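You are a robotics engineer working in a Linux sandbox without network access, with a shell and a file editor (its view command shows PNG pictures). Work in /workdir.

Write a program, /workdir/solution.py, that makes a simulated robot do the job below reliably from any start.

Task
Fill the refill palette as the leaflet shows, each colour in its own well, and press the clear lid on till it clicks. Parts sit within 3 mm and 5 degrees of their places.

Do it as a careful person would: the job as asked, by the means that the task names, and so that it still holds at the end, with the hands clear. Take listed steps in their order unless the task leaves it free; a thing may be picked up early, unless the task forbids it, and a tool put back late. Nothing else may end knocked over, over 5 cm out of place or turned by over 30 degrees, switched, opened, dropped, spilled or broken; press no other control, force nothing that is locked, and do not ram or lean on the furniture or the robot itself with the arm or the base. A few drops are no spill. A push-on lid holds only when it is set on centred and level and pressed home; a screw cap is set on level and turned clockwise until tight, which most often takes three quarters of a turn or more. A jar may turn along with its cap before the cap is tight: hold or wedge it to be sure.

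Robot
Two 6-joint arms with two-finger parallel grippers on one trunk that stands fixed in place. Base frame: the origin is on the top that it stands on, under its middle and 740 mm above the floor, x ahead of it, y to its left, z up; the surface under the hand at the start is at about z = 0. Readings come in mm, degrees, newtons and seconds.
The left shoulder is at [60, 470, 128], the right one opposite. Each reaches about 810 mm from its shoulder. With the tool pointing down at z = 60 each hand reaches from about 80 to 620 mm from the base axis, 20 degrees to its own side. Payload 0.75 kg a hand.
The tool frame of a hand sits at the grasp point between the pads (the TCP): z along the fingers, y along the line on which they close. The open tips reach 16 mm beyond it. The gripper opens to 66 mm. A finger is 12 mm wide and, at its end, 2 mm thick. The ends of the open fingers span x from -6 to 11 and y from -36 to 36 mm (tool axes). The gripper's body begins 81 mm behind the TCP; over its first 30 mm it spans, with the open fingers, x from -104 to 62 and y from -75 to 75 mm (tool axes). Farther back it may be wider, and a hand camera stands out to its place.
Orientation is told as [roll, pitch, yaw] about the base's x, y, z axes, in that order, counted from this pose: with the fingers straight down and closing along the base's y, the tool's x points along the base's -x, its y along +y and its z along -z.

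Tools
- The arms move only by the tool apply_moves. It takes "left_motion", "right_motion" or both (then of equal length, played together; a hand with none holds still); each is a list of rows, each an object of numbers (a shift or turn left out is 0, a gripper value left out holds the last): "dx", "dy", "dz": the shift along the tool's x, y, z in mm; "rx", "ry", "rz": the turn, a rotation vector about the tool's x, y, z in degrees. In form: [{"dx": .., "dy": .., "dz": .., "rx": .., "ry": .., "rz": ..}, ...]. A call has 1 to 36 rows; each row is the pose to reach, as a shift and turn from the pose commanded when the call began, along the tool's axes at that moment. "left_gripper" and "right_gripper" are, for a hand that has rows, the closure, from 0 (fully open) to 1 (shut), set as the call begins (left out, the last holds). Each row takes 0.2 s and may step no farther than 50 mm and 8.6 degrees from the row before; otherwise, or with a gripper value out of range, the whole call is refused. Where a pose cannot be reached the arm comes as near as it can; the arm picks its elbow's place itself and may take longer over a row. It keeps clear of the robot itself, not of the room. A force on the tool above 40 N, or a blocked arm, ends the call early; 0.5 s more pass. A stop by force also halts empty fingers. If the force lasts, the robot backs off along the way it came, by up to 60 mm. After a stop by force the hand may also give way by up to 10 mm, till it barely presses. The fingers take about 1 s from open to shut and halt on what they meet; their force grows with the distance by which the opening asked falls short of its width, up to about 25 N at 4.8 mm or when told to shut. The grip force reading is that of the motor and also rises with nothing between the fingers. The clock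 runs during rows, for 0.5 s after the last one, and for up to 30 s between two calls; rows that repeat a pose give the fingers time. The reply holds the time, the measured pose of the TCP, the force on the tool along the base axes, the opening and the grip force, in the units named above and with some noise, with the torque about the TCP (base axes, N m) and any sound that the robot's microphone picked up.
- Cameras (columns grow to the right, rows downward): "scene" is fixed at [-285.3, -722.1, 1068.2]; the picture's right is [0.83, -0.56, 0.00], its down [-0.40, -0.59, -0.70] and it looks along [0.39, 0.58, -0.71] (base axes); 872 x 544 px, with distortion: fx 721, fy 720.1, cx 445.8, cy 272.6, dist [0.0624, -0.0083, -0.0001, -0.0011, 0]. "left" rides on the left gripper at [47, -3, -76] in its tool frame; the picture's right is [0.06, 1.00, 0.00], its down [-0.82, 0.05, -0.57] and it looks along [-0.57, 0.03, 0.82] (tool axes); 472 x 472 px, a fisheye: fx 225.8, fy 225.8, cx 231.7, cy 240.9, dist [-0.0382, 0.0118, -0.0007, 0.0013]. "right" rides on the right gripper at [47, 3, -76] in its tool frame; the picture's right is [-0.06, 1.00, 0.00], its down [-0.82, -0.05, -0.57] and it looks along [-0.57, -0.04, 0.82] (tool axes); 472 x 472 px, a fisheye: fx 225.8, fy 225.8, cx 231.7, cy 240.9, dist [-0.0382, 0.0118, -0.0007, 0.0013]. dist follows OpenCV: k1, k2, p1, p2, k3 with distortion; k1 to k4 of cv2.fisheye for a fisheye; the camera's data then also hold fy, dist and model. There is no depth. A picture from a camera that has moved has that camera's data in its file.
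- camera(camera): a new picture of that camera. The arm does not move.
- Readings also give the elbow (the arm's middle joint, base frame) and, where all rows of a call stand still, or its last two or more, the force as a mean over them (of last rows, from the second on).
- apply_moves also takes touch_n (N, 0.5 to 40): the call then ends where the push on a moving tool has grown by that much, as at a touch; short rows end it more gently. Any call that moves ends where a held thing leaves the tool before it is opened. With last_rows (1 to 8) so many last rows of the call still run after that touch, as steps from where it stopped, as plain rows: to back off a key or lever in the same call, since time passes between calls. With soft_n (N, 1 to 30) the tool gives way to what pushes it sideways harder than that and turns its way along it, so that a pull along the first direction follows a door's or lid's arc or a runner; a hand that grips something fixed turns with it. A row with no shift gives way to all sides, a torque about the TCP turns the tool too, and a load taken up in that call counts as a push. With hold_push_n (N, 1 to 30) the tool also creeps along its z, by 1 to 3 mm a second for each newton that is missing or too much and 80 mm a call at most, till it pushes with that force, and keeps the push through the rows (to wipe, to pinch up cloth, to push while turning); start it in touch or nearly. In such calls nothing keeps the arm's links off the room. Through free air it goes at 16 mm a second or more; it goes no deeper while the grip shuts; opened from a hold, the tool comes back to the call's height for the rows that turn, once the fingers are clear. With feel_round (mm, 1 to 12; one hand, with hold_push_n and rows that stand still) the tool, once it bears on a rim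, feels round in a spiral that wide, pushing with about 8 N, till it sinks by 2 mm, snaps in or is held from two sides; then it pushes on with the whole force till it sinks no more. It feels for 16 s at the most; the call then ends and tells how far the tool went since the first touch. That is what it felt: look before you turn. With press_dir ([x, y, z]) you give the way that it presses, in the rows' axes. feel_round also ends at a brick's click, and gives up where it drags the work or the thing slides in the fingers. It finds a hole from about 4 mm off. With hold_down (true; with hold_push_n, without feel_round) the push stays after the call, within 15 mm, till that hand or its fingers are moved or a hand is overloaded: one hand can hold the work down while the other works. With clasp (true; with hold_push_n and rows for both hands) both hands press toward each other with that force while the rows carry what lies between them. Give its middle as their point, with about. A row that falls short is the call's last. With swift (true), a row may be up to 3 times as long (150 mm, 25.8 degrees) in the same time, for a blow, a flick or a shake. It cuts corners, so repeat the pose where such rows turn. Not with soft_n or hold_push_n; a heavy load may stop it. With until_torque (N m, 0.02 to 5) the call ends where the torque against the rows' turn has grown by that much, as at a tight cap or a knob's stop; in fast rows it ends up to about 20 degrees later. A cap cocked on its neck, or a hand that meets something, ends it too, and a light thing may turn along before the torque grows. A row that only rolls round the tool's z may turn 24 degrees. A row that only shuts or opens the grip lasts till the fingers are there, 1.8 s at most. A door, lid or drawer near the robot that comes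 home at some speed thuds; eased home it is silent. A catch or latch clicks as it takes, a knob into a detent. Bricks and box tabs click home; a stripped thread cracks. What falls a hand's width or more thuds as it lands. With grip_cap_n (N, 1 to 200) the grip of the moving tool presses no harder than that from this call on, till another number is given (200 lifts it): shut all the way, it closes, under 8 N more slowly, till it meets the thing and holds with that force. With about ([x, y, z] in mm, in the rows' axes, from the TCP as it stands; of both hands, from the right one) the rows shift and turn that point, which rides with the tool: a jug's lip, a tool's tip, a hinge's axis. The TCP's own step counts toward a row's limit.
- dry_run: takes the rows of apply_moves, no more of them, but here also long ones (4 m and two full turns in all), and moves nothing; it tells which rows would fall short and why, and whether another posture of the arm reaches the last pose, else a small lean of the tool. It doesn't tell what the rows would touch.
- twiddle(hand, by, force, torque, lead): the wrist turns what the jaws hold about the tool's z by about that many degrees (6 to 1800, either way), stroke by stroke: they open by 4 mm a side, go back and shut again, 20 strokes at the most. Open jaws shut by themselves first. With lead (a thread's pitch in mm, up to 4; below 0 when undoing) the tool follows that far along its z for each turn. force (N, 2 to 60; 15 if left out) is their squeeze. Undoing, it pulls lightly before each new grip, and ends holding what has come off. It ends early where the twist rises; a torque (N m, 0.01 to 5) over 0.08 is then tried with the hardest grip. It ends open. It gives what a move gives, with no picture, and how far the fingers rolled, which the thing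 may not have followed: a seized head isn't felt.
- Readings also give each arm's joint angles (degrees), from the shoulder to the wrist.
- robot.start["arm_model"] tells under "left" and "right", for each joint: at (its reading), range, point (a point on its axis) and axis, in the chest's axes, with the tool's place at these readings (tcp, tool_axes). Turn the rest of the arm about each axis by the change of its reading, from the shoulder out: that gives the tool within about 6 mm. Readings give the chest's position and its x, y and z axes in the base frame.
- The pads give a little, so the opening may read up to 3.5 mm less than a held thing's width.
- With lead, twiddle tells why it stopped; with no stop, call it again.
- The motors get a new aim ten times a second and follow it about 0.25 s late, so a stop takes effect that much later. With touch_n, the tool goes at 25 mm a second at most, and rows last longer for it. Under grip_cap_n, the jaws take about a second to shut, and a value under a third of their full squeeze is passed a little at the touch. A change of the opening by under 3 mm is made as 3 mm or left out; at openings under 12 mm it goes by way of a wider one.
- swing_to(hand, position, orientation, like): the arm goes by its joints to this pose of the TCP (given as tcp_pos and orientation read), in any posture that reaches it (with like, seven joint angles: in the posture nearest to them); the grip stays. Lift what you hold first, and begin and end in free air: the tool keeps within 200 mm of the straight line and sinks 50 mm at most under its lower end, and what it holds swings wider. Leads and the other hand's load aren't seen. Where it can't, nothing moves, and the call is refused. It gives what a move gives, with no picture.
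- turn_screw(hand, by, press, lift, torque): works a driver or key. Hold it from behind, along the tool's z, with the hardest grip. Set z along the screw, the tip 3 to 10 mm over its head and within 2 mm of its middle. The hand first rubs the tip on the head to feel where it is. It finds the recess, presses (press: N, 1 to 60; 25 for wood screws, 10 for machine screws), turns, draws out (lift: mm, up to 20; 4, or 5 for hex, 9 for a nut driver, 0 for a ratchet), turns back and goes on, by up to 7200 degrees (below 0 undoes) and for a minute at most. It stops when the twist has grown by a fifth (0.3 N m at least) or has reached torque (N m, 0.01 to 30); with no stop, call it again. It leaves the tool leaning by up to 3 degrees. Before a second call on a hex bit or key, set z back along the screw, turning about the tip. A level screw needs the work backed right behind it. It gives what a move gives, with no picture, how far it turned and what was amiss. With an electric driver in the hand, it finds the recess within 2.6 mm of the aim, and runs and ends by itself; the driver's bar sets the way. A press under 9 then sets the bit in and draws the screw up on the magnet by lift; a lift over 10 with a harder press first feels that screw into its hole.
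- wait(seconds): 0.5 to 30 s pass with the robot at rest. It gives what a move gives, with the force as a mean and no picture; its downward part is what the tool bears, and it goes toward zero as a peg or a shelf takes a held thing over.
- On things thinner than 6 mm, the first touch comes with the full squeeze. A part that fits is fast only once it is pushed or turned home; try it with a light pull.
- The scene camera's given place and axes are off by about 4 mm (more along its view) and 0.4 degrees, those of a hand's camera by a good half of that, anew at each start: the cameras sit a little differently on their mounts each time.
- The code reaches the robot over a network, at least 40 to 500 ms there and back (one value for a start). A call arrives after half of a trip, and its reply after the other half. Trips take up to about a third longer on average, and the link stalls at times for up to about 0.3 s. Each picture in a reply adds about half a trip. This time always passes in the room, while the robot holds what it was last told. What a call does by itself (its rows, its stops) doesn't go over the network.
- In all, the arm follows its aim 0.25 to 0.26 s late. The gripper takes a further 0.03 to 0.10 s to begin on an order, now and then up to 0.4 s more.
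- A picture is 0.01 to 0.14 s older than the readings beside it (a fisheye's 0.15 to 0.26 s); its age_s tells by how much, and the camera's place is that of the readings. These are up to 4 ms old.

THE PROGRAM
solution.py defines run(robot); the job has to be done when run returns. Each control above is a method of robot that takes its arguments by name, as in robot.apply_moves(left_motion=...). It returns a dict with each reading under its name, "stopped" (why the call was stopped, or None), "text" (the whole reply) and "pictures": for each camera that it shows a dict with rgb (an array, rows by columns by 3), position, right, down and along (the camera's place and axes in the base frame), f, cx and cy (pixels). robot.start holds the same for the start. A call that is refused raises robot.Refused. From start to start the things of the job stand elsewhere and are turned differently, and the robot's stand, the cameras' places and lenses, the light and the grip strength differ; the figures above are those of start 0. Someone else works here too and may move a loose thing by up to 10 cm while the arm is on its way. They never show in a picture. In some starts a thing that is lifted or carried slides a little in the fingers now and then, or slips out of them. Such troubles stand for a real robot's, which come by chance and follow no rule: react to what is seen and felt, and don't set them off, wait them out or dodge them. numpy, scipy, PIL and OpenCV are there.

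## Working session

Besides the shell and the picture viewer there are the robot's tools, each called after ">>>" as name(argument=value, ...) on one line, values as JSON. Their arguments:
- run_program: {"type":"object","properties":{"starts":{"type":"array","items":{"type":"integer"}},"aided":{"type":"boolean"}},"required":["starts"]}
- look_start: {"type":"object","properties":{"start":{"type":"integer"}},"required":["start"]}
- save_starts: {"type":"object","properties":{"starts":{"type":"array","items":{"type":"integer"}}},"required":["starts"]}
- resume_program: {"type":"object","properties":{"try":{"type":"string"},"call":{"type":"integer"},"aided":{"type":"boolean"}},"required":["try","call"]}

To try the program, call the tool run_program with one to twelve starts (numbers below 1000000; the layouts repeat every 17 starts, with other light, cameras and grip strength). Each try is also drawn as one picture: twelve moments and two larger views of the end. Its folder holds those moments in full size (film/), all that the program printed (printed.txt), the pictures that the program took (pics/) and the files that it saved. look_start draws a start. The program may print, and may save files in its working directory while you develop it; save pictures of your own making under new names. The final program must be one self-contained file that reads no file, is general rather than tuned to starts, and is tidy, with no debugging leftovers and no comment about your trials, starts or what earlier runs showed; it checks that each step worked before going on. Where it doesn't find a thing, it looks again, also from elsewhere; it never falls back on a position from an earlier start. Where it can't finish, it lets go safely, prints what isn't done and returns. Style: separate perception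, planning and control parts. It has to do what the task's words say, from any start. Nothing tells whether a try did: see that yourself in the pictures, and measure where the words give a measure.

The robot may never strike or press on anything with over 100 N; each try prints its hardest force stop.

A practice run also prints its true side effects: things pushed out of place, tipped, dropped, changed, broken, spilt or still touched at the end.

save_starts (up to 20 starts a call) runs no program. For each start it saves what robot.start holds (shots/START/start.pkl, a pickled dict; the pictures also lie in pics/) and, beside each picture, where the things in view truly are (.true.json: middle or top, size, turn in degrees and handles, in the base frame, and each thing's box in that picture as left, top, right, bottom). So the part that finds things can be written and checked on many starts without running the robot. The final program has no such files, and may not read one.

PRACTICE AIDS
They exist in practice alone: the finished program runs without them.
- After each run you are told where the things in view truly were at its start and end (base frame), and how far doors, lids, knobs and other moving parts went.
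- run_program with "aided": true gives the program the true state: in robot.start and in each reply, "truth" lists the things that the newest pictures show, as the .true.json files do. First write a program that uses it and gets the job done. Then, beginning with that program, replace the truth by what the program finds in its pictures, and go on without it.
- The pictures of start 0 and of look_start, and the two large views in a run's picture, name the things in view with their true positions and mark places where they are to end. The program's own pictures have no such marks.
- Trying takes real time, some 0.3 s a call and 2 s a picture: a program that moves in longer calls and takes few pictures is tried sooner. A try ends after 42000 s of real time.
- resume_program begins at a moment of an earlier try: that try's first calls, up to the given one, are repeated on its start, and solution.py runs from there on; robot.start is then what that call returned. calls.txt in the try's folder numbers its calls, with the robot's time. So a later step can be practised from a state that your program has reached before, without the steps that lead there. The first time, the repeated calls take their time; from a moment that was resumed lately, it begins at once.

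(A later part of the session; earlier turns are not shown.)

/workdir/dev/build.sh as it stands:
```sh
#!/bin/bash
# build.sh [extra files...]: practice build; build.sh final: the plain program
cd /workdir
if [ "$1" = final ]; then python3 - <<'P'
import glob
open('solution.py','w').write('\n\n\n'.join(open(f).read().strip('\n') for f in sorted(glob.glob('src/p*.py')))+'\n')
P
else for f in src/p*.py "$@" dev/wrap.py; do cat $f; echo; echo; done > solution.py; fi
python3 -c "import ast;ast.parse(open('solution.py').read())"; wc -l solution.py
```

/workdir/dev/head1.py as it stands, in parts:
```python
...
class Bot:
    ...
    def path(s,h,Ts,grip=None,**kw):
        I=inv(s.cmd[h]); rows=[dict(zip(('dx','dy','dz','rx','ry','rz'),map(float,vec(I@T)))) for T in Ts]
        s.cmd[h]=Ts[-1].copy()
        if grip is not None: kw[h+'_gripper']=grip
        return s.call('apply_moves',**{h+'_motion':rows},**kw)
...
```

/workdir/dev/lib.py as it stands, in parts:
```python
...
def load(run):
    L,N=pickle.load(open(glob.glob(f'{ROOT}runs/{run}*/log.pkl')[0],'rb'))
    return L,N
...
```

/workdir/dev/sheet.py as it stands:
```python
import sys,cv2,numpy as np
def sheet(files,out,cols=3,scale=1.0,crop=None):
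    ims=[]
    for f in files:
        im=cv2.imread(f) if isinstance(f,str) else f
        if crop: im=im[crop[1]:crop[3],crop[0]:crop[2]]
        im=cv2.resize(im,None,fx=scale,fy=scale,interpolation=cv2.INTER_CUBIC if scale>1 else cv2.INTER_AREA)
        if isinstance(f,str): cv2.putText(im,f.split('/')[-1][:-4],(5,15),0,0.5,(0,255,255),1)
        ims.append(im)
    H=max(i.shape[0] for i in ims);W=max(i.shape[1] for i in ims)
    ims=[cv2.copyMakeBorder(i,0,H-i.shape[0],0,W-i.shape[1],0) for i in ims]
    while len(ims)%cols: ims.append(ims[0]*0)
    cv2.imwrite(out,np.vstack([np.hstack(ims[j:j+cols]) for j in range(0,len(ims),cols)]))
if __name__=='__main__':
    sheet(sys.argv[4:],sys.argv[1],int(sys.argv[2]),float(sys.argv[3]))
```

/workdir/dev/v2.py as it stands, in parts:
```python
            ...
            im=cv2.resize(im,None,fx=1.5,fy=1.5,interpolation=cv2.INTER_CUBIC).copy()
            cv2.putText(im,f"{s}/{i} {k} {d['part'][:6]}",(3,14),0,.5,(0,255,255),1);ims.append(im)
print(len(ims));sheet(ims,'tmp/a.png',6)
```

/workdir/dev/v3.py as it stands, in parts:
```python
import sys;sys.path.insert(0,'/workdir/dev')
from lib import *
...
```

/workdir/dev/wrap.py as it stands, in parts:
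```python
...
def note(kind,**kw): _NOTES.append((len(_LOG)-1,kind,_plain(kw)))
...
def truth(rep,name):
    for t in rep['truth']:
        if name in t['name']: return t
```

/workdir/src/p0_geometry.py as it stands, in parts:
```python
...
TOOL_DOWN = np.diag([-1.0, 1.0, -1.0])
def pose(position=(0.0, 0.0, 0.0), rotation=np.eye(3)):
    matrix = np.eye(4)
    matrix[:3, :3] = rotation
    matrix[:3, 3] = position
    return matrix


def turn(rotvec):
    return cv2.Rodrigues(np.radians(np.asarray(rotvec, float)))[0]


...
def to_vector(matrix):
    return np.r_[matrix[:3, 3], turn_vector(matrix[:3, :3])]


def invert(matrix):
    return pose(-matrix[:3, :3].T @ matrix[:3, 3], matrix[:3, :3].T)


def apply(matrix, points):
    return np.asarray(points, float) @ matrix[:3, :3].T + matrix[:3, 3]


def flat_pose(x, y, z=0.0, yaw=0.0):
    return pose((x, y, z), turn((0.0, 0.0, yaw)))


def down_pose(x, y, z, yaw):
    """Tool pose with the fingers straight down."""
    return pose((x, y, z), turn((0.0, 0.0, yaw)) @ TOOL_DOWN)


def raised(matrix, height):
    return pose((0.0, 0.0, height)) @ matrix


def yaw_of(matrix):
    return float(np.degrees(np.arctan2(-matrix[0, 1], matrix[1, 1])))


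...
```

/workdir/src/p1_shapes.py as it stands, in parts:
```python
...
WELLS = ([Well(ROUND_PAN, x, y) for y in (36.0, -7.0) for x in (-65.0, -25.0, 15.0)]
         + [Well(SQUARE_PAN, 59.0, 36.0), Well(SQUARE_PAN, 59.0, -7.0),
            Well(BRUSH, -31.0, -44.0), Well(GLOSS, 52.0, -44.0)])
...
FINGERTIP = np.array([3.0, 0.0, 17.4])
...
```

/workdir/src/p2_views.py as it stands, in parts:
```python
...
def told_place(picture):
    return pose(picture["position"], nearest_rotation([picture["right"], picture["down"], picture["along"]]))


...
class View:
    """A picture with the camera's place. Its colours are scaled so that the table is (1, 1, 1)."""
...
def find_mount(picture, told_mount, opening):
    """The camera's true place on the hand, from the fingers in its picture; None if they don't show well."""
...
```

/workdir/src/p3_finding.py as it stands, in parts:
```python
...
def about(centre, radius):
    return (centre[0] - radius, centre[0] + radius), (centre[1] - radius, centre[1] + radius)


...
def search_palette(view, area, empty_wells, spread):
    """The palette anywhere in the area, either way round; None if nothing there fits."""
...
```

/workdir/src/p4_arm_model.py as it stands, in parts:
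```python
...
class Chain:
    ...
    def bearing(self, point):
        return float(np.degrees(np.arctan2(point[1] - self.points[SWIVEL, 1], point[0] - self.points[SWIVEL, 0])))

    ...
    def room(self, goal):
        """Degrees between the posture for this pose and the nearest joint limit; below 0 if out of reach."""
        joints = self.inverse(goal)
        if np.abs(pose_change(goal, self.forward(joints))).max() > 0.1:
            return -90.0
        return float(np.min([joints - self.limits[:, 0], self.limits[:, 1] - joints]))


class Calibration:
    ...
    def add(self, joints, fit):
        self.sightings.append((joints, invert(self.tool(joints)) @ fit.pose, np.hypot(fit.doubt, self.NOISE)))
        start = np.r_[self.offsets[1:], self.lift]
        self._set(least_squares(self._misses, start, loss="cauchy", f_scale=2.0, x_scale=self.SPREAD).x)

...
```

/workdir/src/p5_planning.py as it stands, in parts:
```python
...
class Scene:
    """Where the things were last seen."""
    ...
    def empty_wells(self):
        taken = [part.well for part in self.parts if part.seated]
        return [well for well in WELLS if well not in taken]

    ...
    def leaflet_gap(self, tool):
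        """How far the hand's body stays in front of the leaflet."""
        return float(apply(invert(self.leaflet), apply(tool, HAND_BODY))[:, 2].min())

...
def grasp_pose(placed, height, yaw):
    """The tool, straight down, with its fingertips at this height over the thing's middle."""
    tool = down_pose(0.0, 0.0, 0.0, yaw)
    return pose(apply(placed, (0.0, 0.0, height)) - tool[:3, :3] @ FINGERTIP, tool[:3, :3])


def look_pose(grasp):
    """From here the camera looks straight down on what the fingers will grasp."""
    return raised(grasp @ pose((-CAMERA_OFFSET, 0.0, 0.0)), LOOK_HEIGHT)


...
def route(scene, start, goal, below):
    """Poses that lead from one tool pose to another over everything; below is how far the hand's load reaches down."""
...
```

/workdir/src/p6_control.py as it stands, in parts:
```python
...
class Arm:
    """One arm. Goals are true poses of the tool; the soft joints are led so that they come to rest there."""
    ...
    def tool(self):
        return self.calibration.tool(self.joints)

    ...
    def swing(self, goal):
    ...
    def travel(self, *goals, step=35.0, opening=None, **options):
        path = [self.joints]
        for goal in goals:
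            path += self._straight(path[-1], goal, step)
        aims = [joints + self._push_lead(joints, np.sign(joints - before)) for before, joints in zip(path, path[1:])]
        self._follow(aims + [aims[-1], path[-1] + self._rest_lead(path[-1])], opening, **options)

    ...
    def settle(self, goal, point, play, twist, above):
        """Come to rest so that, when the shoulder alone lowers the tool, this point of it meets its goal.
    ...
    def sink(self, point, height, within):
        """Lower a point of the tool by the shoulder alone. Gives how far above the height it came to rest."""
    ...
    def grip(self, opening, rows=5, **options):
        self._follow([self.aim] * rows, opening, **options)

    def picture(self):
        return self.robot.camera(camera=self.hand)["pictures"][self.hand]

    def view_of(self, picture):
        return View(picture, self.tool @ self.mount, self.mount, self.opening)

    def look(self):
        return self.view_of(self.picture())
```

View /workdir/tmp/a.png

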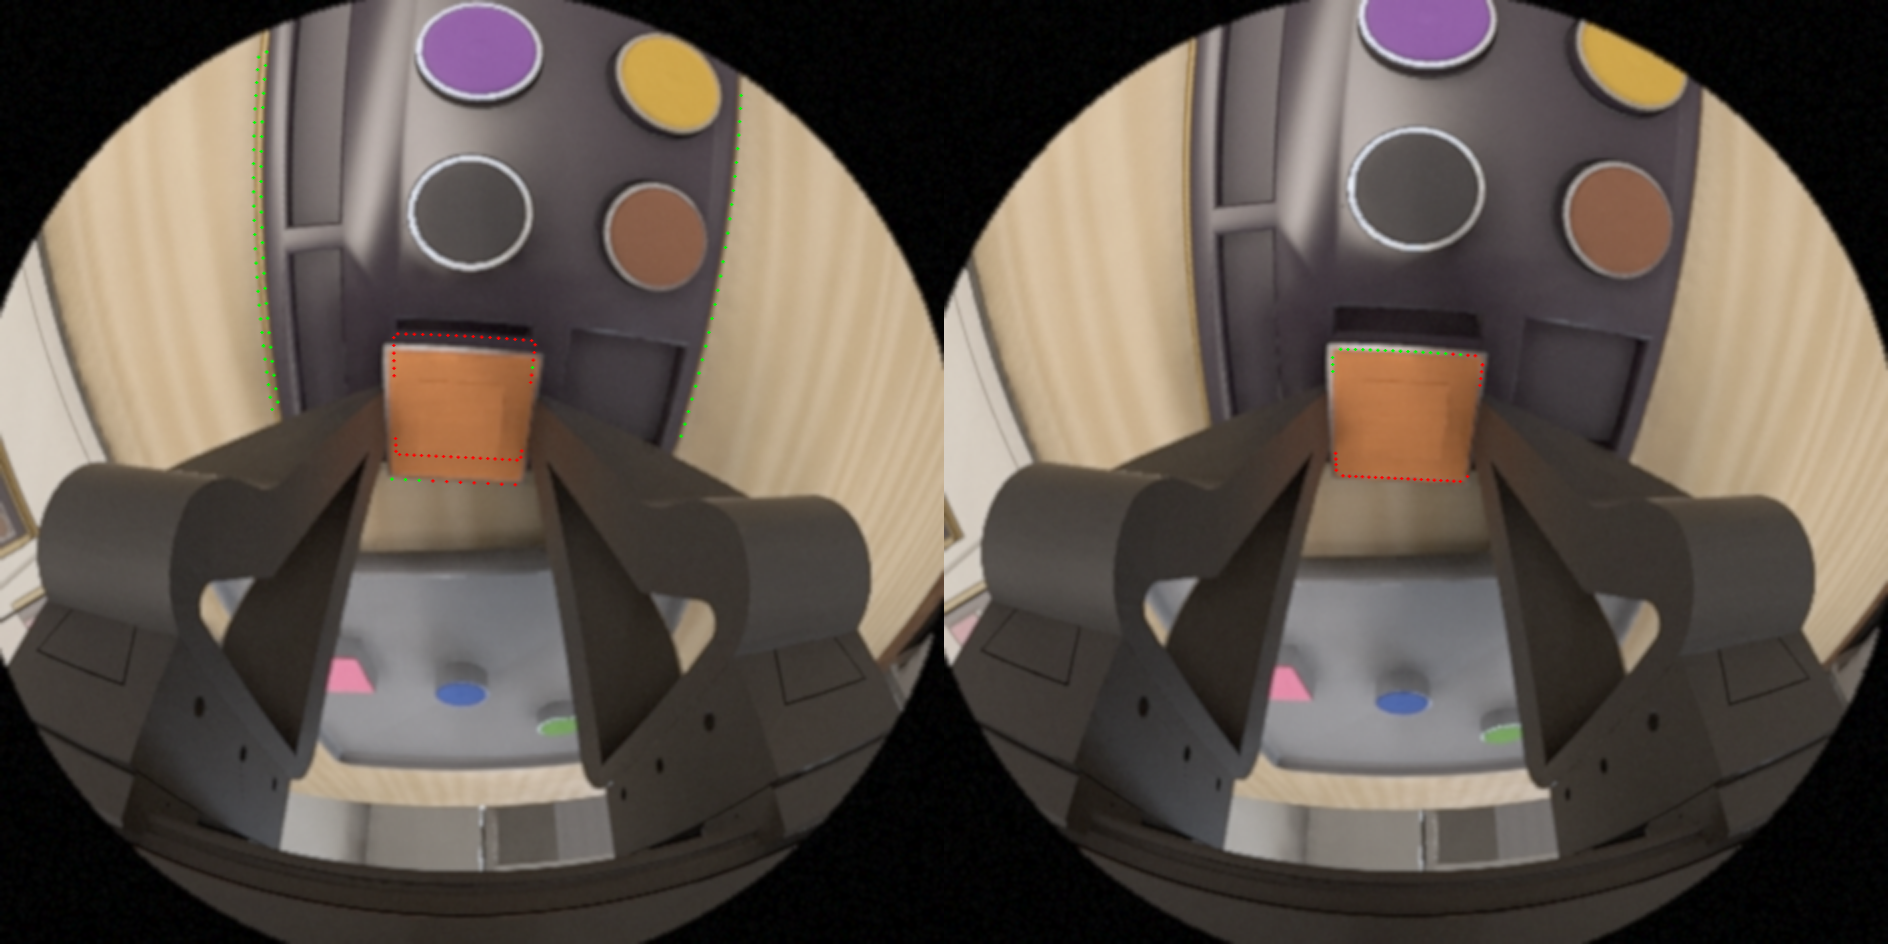

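```bash
cd /workdir && cat > dev/j4.py <<'E'
WORK=((20.,420.),(-340.,460.))
def run(robot):
    A={h:Arm(robot,h) for h in ('left','right')}
    park={'left':down_pose(330,480,220,0),'right':down_pose(330,-470,230,0)}
    for h in ('right','left'): A[h].swing(raised(A[h].tool,10));A[h].travel(park[h],step=45)
    rep=robot.camera(camera='scene');p=rep['pictures']['scene'];v=View(p,told_place(p));S=Scene()
    S.palette=search_palette(v,WORK,WELLS,(15,15,3,.5,.5,10)).pose
    t=truth(rep,'leaflet') or dict(centre=[512,60,0],yaw=-90);S.leaflet=flat_pose(*t['centre'][:2],0,t['yaw'])@pose((0,-96,0),turn((60,0,0)))
    t=truth(rep,'clear');S.lid=flat_pose(*t['centre'][:2],8,t['yaw'])
    t=truth(rep,'refill pal');PT=flat_pose(*t['centre'][:2],0,t['yaw'])
    def go(a,g,below=20,**kw): a.travel(*route(S,a.tool,g,below),**kw)
    h='right';a=A[h];b=a.chain.bearing(S.palette[:3,3])
    def rec(tag,**kw):
        v=a.look();note(tag,place=v.place,mount=a.mount,opening=a.opening,tool=a.tool,lid=S.lid,pal=S.palette,leaflet=S.leaflet,**kw);return v
    for k,(dy,z,back) in enumerate(((0,110,0),(80,75,30),(-80,90,50),(-20,60,80))):
        g=down_pose(*S.palette[:2,3],z,b+dy);g=pose(-back*turn((0,0,b))[:,0])@g@pose((-35,0,0))
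        while a.chain.room(g)<8: g=pose(-10*turn((0,0,b))[:,0])@g
        go(a,g,step=45);pic=a.picture()
        if k==0: a.mount=find_mount(pic,a.mount,a.opening)
        f=search_palette(a.view_of(pic),about(S.palette[:3,3],200),S.empty_wells(),(30,30,15,5,5,10))
        if f is None: print('no palette');continue
        it=invert(a.tool)@f.pose;a.calibration.add(a.joints,f);S.palette=a.tool@it
    S.palette=flat_pose(*S.palette[:2,3],0,yaw_of(S.palette))
    D=S.palette@invert(PT);S.lid=D@S.lid;S.leaflet=D@S.leaflet
    print('shift',to_vector(D).round(1))
    spot=apply(S.leaflet,(120,70,0))
    for pitch,dist,yaw in ((35,110,10),(25,130,25)):
        R=turn((0,0,yaw))@turn((0,-pitch,0))@TOOL_DOWN
        g=pose(spot-R[:,2]*dist,R);print('read',g[:3,3].round(),a.chain.room(g),S.leaflet_gap(g))
        a.travel(raised(a.tool,40),g);rec('leaflet')
    a.travel(down_pose(280,-60,140,0))
    for yaw in (yaw_of(S.lid)+90,yaw_of(S.lid)):
        g=grasp_pose(S.lid,39-12,yaw)
        a.travel(raised(look_pose(g),50));rec('lid_high')
        a.travel(look_pose(g));rec('lid_look')
        a.travel(raised(g,22));rec('lid_hover')
    a.grip(36,3);a.travel(raised(g,4));a.settle(g,FINGERTIP,1.2,1,4);a.sink(FINGERTIP,apply(g,FINGERTIP)[2],.8);rec('lid_down')
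    a.grip(0,6);held=invert(a.tool)@S.lid;held[1,3]=0;rec('lid_shut',held=held);print('open',a.opening)
    a.travel(raised(a.tool,45));rec('lid_lifted',held=held)
    best=max((a.chain.room(S.palette@flat_pose(0,0,8,y)@invert(held)),y) for y in (0,180));print(best)
    g=S.palette@flat_pose(0,0,8,best[1])@invert(held)
    a.travel(raised(g,45),step=20);rec('lid_carry',held=held)
    for z in (25,14,9):
        a.travel(raised(g,z));rec('lid_carry',held=held)
    robot.camera(camera='scene')
E
dev/build.sh dev/j4.py
```

```text
1072 solution.py
```

>>> run_program(starts=[1,5,8,12], aided=true)

```text
start 1: the program ran to its end; ended at 74 s after 48 calls; force stops 0; side effects: pal lid is still touched; picture: runs/013_start1/film.png
truly, at the start (base frame, mm): refill palette middle [252.0, 33.0, 7.0], turned -76.0 degrees; cream eyeshadow refill middle [66.0, 191.0, 6.0], turned 16.0 degrees; gold eyeshadow refill middle [283.0, 217.0, 10.0], turned -94.0 degrees; brown eyeshadow refill middle [293.0, 361.0, 10.0], turned -94.0 degrees; teal eyeshadow refill middle [83.0, 315.0, 6.0], turned -10.0 degrees; purple eyeshadow refill middle [239.0, 364.0, 10.0], turned -94.0 degrees; black eyeshadow refill middle [289.0, 313.0, 10.0], turned -94.0 degrees; pink blusher refill middle [344.0, 245.0, 10.0], turned -90.0 degrees; orange blusher refill middle [349.0, 325.0, 10.0], turned -99.0 degrees; double-ended brush middle [121.0, -162.0, 6.0], turned 6.0 degrees; mini lip gloss middle [208.0, -226.0, 10.0], turned -3.0 degrees; clear palette lid middle [310.0, -210.0, 28.0], turned -90.0 degrees; palette leaflet middle [520.0, 62.0, 133.0], turned -88.0 degrees; lid tray middle [280.0, -210.0, 13.0], turned -90.0 degrees; green eyeshadow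 refill middle [236.0, 317.0, 10.0], turned -94.0 degrees; refill tray middle [290.0, 289.0, 7.0], turned -94.0 degrees
truly, at the end (base frame, mm): refill palette middle [252.0, 33.0, 7.0], turned -76.0 degrees; cream eyeshadow refill middle [66.0, 191.0, 6.0], turned 16.0 degrees; gold eyeshadow refill middle [283.0, 217.0, 10.0], turned -94.0 degrees; brown eyeshadow refill middle [293.0, 361.0, 10.0], turned -94.0 degrees; teal eyeshadow refill middle [83.0, 315.0, 6.0], turned -10.0 degrees; purple eyeshadow refill middle [239.0, 364.0, 10.0], turned -94.0 degrees; black eyeshadow refill middle [289.0, 313.0, 10.0], turned -94.0 degrees; pink blusher refill middle [344.0, 245.0, 10.0], turned -90.0 degrees; orange blusher refill middle [349.0, 325.0, 10.0], turned -99.0 degrees; double-ended brush middle [121.0, -162.0, 6.0], turned 6.0 degrees; mini lip gloss middle [208.0, -226.0, 10.0], turned -3.0 degrees; clear palette lid middle [253.0, 34.0, 37.0], turned -76.0 degrees; blue eyeshadow refill middle [286.0, 265.0, 10.0], turned -94.0 degrees; lid tray middle [280.0, -210.0, 13.0], turned -90.0 degrees; palette leaflet middle [520.0, 62.0, 133.0], turned -88.0 degrees; refill tray middle [290.0, 289.0, 7.0], turned -94.0 degrees
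shift [ 1.1  0.1  0.   0.   0.  -1.2]
read [389. -80. 151.] 53.83339282313233 116.1541442225238
read [401. -92. 178.] 54.93634660320222 84.98087750403693
open 21.1
(29.12462824651527, 0)
calls 49 pics 21 real 76 cpu 3

start 5: the program ran to its end; ended at 92 s after 48 calls; force stops 0; side effects: pal lid is still touched; picture: runs/013_start5/film.png
truly, at the start (base frame, mm): refill palette middle [303.0, 16.0, 7.0], turned 10.0 degrees; cream eyeshadow refill middle [83.0, 243.0, 6.0], turned 66.0 degrees; gold eyeshadow refill middle [283.0, 213.0, 10.0], turned -90.0 degrees; brown eyeshadow refill middle [283.0, 357.0, 10.0], turned -90.0 degrees; teal eyeshadow refill middle [98.0, 176.0, 6.0], turned -96.0 degrees; purple eyeshadow refill middle [229.0, 357.0, 10.0], turned -90.0 degrees; black eyeshadow refill middle [283.0, 309.0, 10.0], turned -90.0 degrees; pink blusher refill middle [342.0, 245.0, 10.0], turned -86.0 degrees; orange blusher refill middle [342.0, 325.0, 10.0], turned -95.0 degrees; double-ended brush middle [97.0, -115.0, 6.0], turned -58.0 degrees; mini lip gloss middle [121.0, -207.0, 6.0], turned 62.0 degrees; clear palette lid middle [310.0, -210.0, 28.0], turned -90.0 degrees; palette leaflet middle [517.0, 69.0, 133.0], turned -89.0 degrees; lid tray middle [280.0, -210.0, 13.0], turned -90.0 degrees; green eyeshadow refill middle [229.0, 309.0, 10.0], turned -90.0 degrees; blue eyeshadow refill middle [283.0, 261.0, 10.0], turned -90.0 degrees
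truly, at the end (base frame, mm): refill palette middle [303.0, 16.0, 7.0], turned 10.0 degrees; cream eyeshadow refill middle [83.0, 243.0, 6.0], turned 66.0 degrees; gold eyeshadow refill middle [283.0, 213.0, 10.0], turned -90.0 degrees; brown eyeshadow refill middle [283.0, 357.0, 10.0], turned -90.0 degrees; teal eyeshadow refill middle [98.0, 176.0, 6.0], turned -96.0 degrees; purple eyeshadow refill middle [229.0, 357.0, 10.0], turned -90.0 degrees; black eyeshadow refill middle [283.0, 309.0, 10.0], turned -90.0 degrees; pink blusher refill middle [342.0, 245.0, 10.0], turned -86.0 degrees; orange blusher refill middle [342.0, 325.0, 10.0], turned -95.0 degrees; double-ended brush middle [97.0, -115.0, 6.0], turned -58.0 degrees; mini lip gloss middle [121.0, -207.0, 6.0], turned 62.0 degrees; clear palette lid middle [303.0, 16.0, 35.0], turned -170.0 degrees; palette leaflet middle [517.0, 69.0, 133.0], turned -89.0 degrees; lid tray middle [280.0, -210.0, 13.0], turned -90.0 degrees; blue eyeshadow refill middle [283.0, 261.0, 10.0], turned -90.0 degrees; refill tray middle [285.0, 285.0, 7.0], turned -90.0 degrees
shift [-10.3   5.1   0.    0.    0.    0.1]
read [379. -65. 151.] 52.26664010875476 117.7221906832253
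read [391. -77. 178.] 53.701321523346756 86.29432774799028
open 21.1
(27.40560157026357, 180)
calls 49 pics 21 real 92 cpu 3

start 8: the program ran to its end; ended at 94 s after 49 calls; force stops 0; side effects: pal lid is still touched; picture: runs/013_start8/film.png
truly, at the start (base frame, mm): refill palette middle [287.0, 23.0, 7.0], turned -87.0 degrees; cream eyeshadow refill middle [99.0, 304.0, 6.0], turned 121.0 degrees; gold eyeshadow refill middle [283.0, 213.0, 10.0], turned -90.0 degrees; brown eyeshadow refill middle [283.0, 357.0, 10.0], turned -90.0 degrees; teal eyeshadow refill middle [87.0, 203.0, 6.0], turned 135.0 degrees; purple eyeshadow refill middle [229.0, 357.0, 10.0], turned -90.0 degrees; black eyeshadow refill middle [283.0, 309.0, 10.0], turned -90.0 degrees; pink blusher refill middle [342.0, 245.0, 10.0], turned -86.0 degrees; orange blusher refill middle [342.0, 325.0, 10.0], turned -95.0 degrees; double-ended brush middle [102.0, -183.0, 6.0], turned 116.0 degrees; mini lip gloss middle [182.0, -66.0, 6.0], turned -83.0 degrees; clear palette lid middle [315.0, -220.0, 28.0], turned -88.0 degrees; palette leaflet middle [515.0, 60.0, 133.0], turned -90.0 degrees; blue eyeshadow refill middle [283.0, 261.0, 10.0], turned -90.0 degrees; refill tray middle [285.0, 285.0, 7.0], turned -90.0 degrees; green eyeshadow refill middle [229.0, 309.0, 10.0], turned -90.0 degrees
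truly, at the end (base frame, mm): refill palette middle [287.0, 23.0, 7.0], turned -87.0 degrees; cream eyeshadow refill middle [99.0, 304.0, 6.0], turned 121.0 degrees; gold eyeshadow refill middle [283.0, 213.0, 10.0], turned -90.0 degrees; brown eyeshadow refill middle [283.0, 357.0, 10.0], turned -90.0 degrees; teal eyeshadow refill middle [87.0, 203.0, 6.0], turned 135.0 degrees; purple eyeshadow refill middle [229.0, 357.0, 10.0], turned -90.0 degrees; black eyeshadow refill middle [283.0, 309.0, 10.0], turned -90.0 degrees; pink blusher refill middle [342.0, 245.0, 10.0], turned -86.0 degrees; orange blusher refill middle [342.0, 325.0, 10.0], turned -95.0 degrees; double-ended brush middle [102.0, -183.0, 6.0], turned 116.0 degrees; mini lip gloss middle [182.0, -66.0, 6.0], turned -83.0 degrees; clear palette lid middle [287.0, 24.0, 35.0], turned 94.0 degrees; palette leaflet middle [515.0, 60.0, 133.0], turned -90.0 degrees; blue eyeshadow refill middle [283.0, 261.0, 10.0], turned -90.0 degrees; lid tray middle [285.0, -221.0, 13.0], turned -88.0 degrees; refill tray middle [285.0, 285.0, 7.0], turned -90.0 degrees
shift [-9.5  4.3  0.   0.   0.  -0.2]
read [379. -68. 151.] 52.766857490498126 117.35074257867913
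read [392. -80. 178.] 54.17305523913917 85.98127864587957
open 21.0
(26.660233261982555, 180)
calls 50 pics 21 real 93 cpu 3

start 12: the program ran to its end; ended at 78 s after 48 calls; force stops 0; side effects: pal lid is still touched; picture: runs/013_start12/film.png
truly, at the start (base frame, mm): refill palette middle [260.0, 46.0, 7.0], turned 83.0 degrees; cream eyeshadow refill middle [123.0, 187.0, 6.0], turned 125.0 degrees; gold eyeshadow refill middle [286.0, 209.0, 10.0], turned -92.0 degrees; brown eyeshadow refill middle [290.0, 353.0, 10.0], turned -92.0 degrees; teal eyeshadow refill middle [62.0, 213.0, 6.0], turned 130.0 degrees; purple eyeshadow refill middle [237.0, 355.0, 10.0], turned -92.0 degrees; black eyeshadow refill middle [289.0, 305.0, 10.0], turned -92.0 degrees; pink blusher refill middle [346.0, 239.0, 10.0], turned -88.0 degrees; orange blusher refill middle [348.0, 319.0, 10.0], turned -97.0 degrees; double-ended brush middle [116.0, -128.0, 6.0], turned 176.0 degrees; mini lip gloss middle [108.0, -193.0, 6.0], turned -107.0 degrees; clear palette lid middle [310.0, -210.0, 28.0], turned -90.0 degrees; palette leaflet middle [514.0, 66.0, 133.0], turned -90.0 degrees; lid tray middle [280.0, -210.0, 13.0], turned -90.0 degrees; blue eyeshadow refill middle [287.0, 257.0, 10.0], turned -92.0 degrees; green eyeshadow refill middle [235.0, 307.0, 10.0], turned -92.0 degrees
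truly, at the end (base frame, mm): refill palette middle [260.0, 46.0, 7.0], turned 83.0 degrees; cream eyeshadow refill middle [123.0, 187.0, 6.0], turned 125.0 degrees; gold eyeshadow refill middle [286.0, 209.0, 10.0], turned -92.0 degrees; brown eyeshadow refill middle [290.0, 353.0, 10.0], turned -92.0 degrees; teal eyeshadow refill middle [62.0, 213.0, 6.0], turned 130.0 degrees; purple eyeshadow refill middle [237.0, 355.0, 10.0], turned -92.0 degrees; black eyeshadow refill middle [289.0, 305.0, 10.0], turned -92.0 degrees; pink blusher refill middle [346.0, 239.0, 10.0], turned -88.0 degrees; orange blusher refill middle [348.0, 319.0, 10.0], turned -97.0 degrees; double-ended brush middle [116.0, -128.0, 6.0], turned 176.0 degrees; mini lip gloss middle [108.0, -193.0, 6.0], turned -107.0 degrees; clear palette lid middle [259.0, 44.0, 35.0], turned 83.0 degrees; blue eyeshadow refill middle [287.0, 257.0, 10.0], turned -92.0 degrees; refill tray middle [290.0, 281.0, 7.0], turned -92.0 degrees; palette leaflet middle [514.0, 66.0, 133.0], turned -90.0 degrees; green eyeshadow refill middle [235.0, 307.0, 10.0], turned -92.0 degrees
shift [5.3 1.1 0.  0.  0.  0.3]
read [394. -68. 151.] 51.28033687215773 117.89553667942582
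read [407. -80. 178.] 52.268283542910325 86.44082783119217
open 21.0
(22.757168669261773, 0)
calls 49 pics 21 real 79 cpu 3
```

```bash
cd /workdir && python3 dev/sheet.py tmp/a.png 4 1.0 $(ls runs/013_start1/pics/*right.png | tail -15 | sed -n '1p;2p;3p;4p;5p;7p;8p;10p;11p;12p;13p;15p')
```

```text
(no output)
```

View /workdir/tmp/a.png

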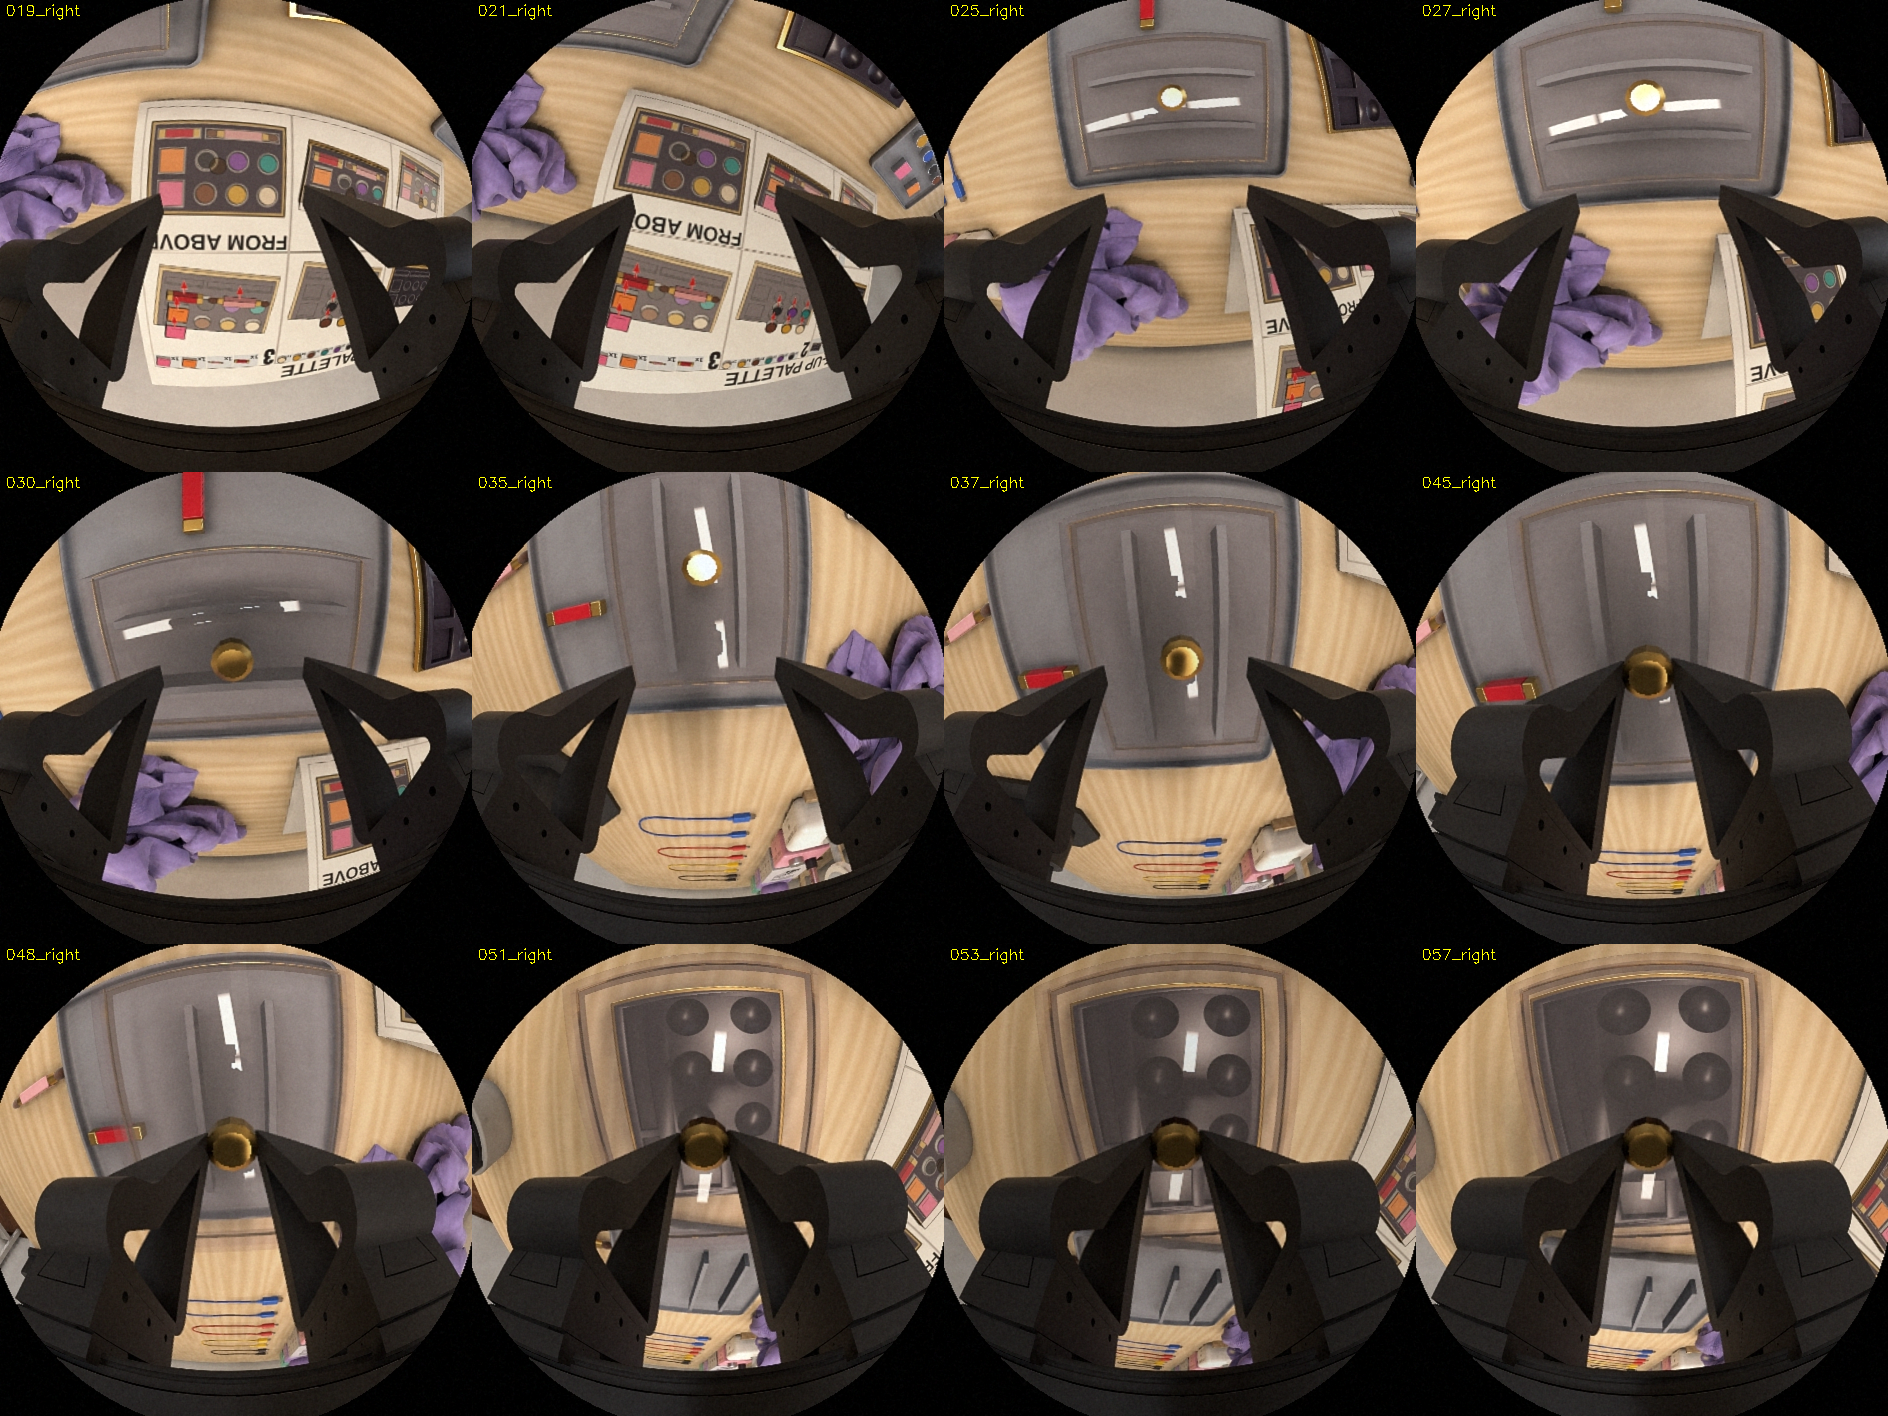

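```bash
cd /workdir && cat > dev/v4.py <<'E'
import sys;sys.path.insert(0,'/workdir/dev')
from lib import *
ims=[]
for s,tags in ((5,(('lid_look',0),('lid_carry',0))),(8,(('lid_shut',0),('lid_carry',0))),(12,(('lid_lifted',0),('lid_carry',3)))):
    L,N=load(f'013_start{s}')
    for tag,n in tags:
        i,k,d=[x for x in N if x[1]==tag][n]
        p=picture(L,i);im=p['rgb'][0:230,70:400,::-1]
        im=(255*(im/255.)**.75).astype(np.uint8)
        im=cv2.resize(im,None,fx=2.8,fy=2.8,interpolation=cv2.INTER_CUBIC).copy()
        cv2.putText(im,f"{s}/{i} {k}",(3,14),0,.5,(0,255,255),1);ims.append(im)
sheet(ims,'tmp/a.png',2)
E
python3 dev/v4.py
```

```text
(no output)
```

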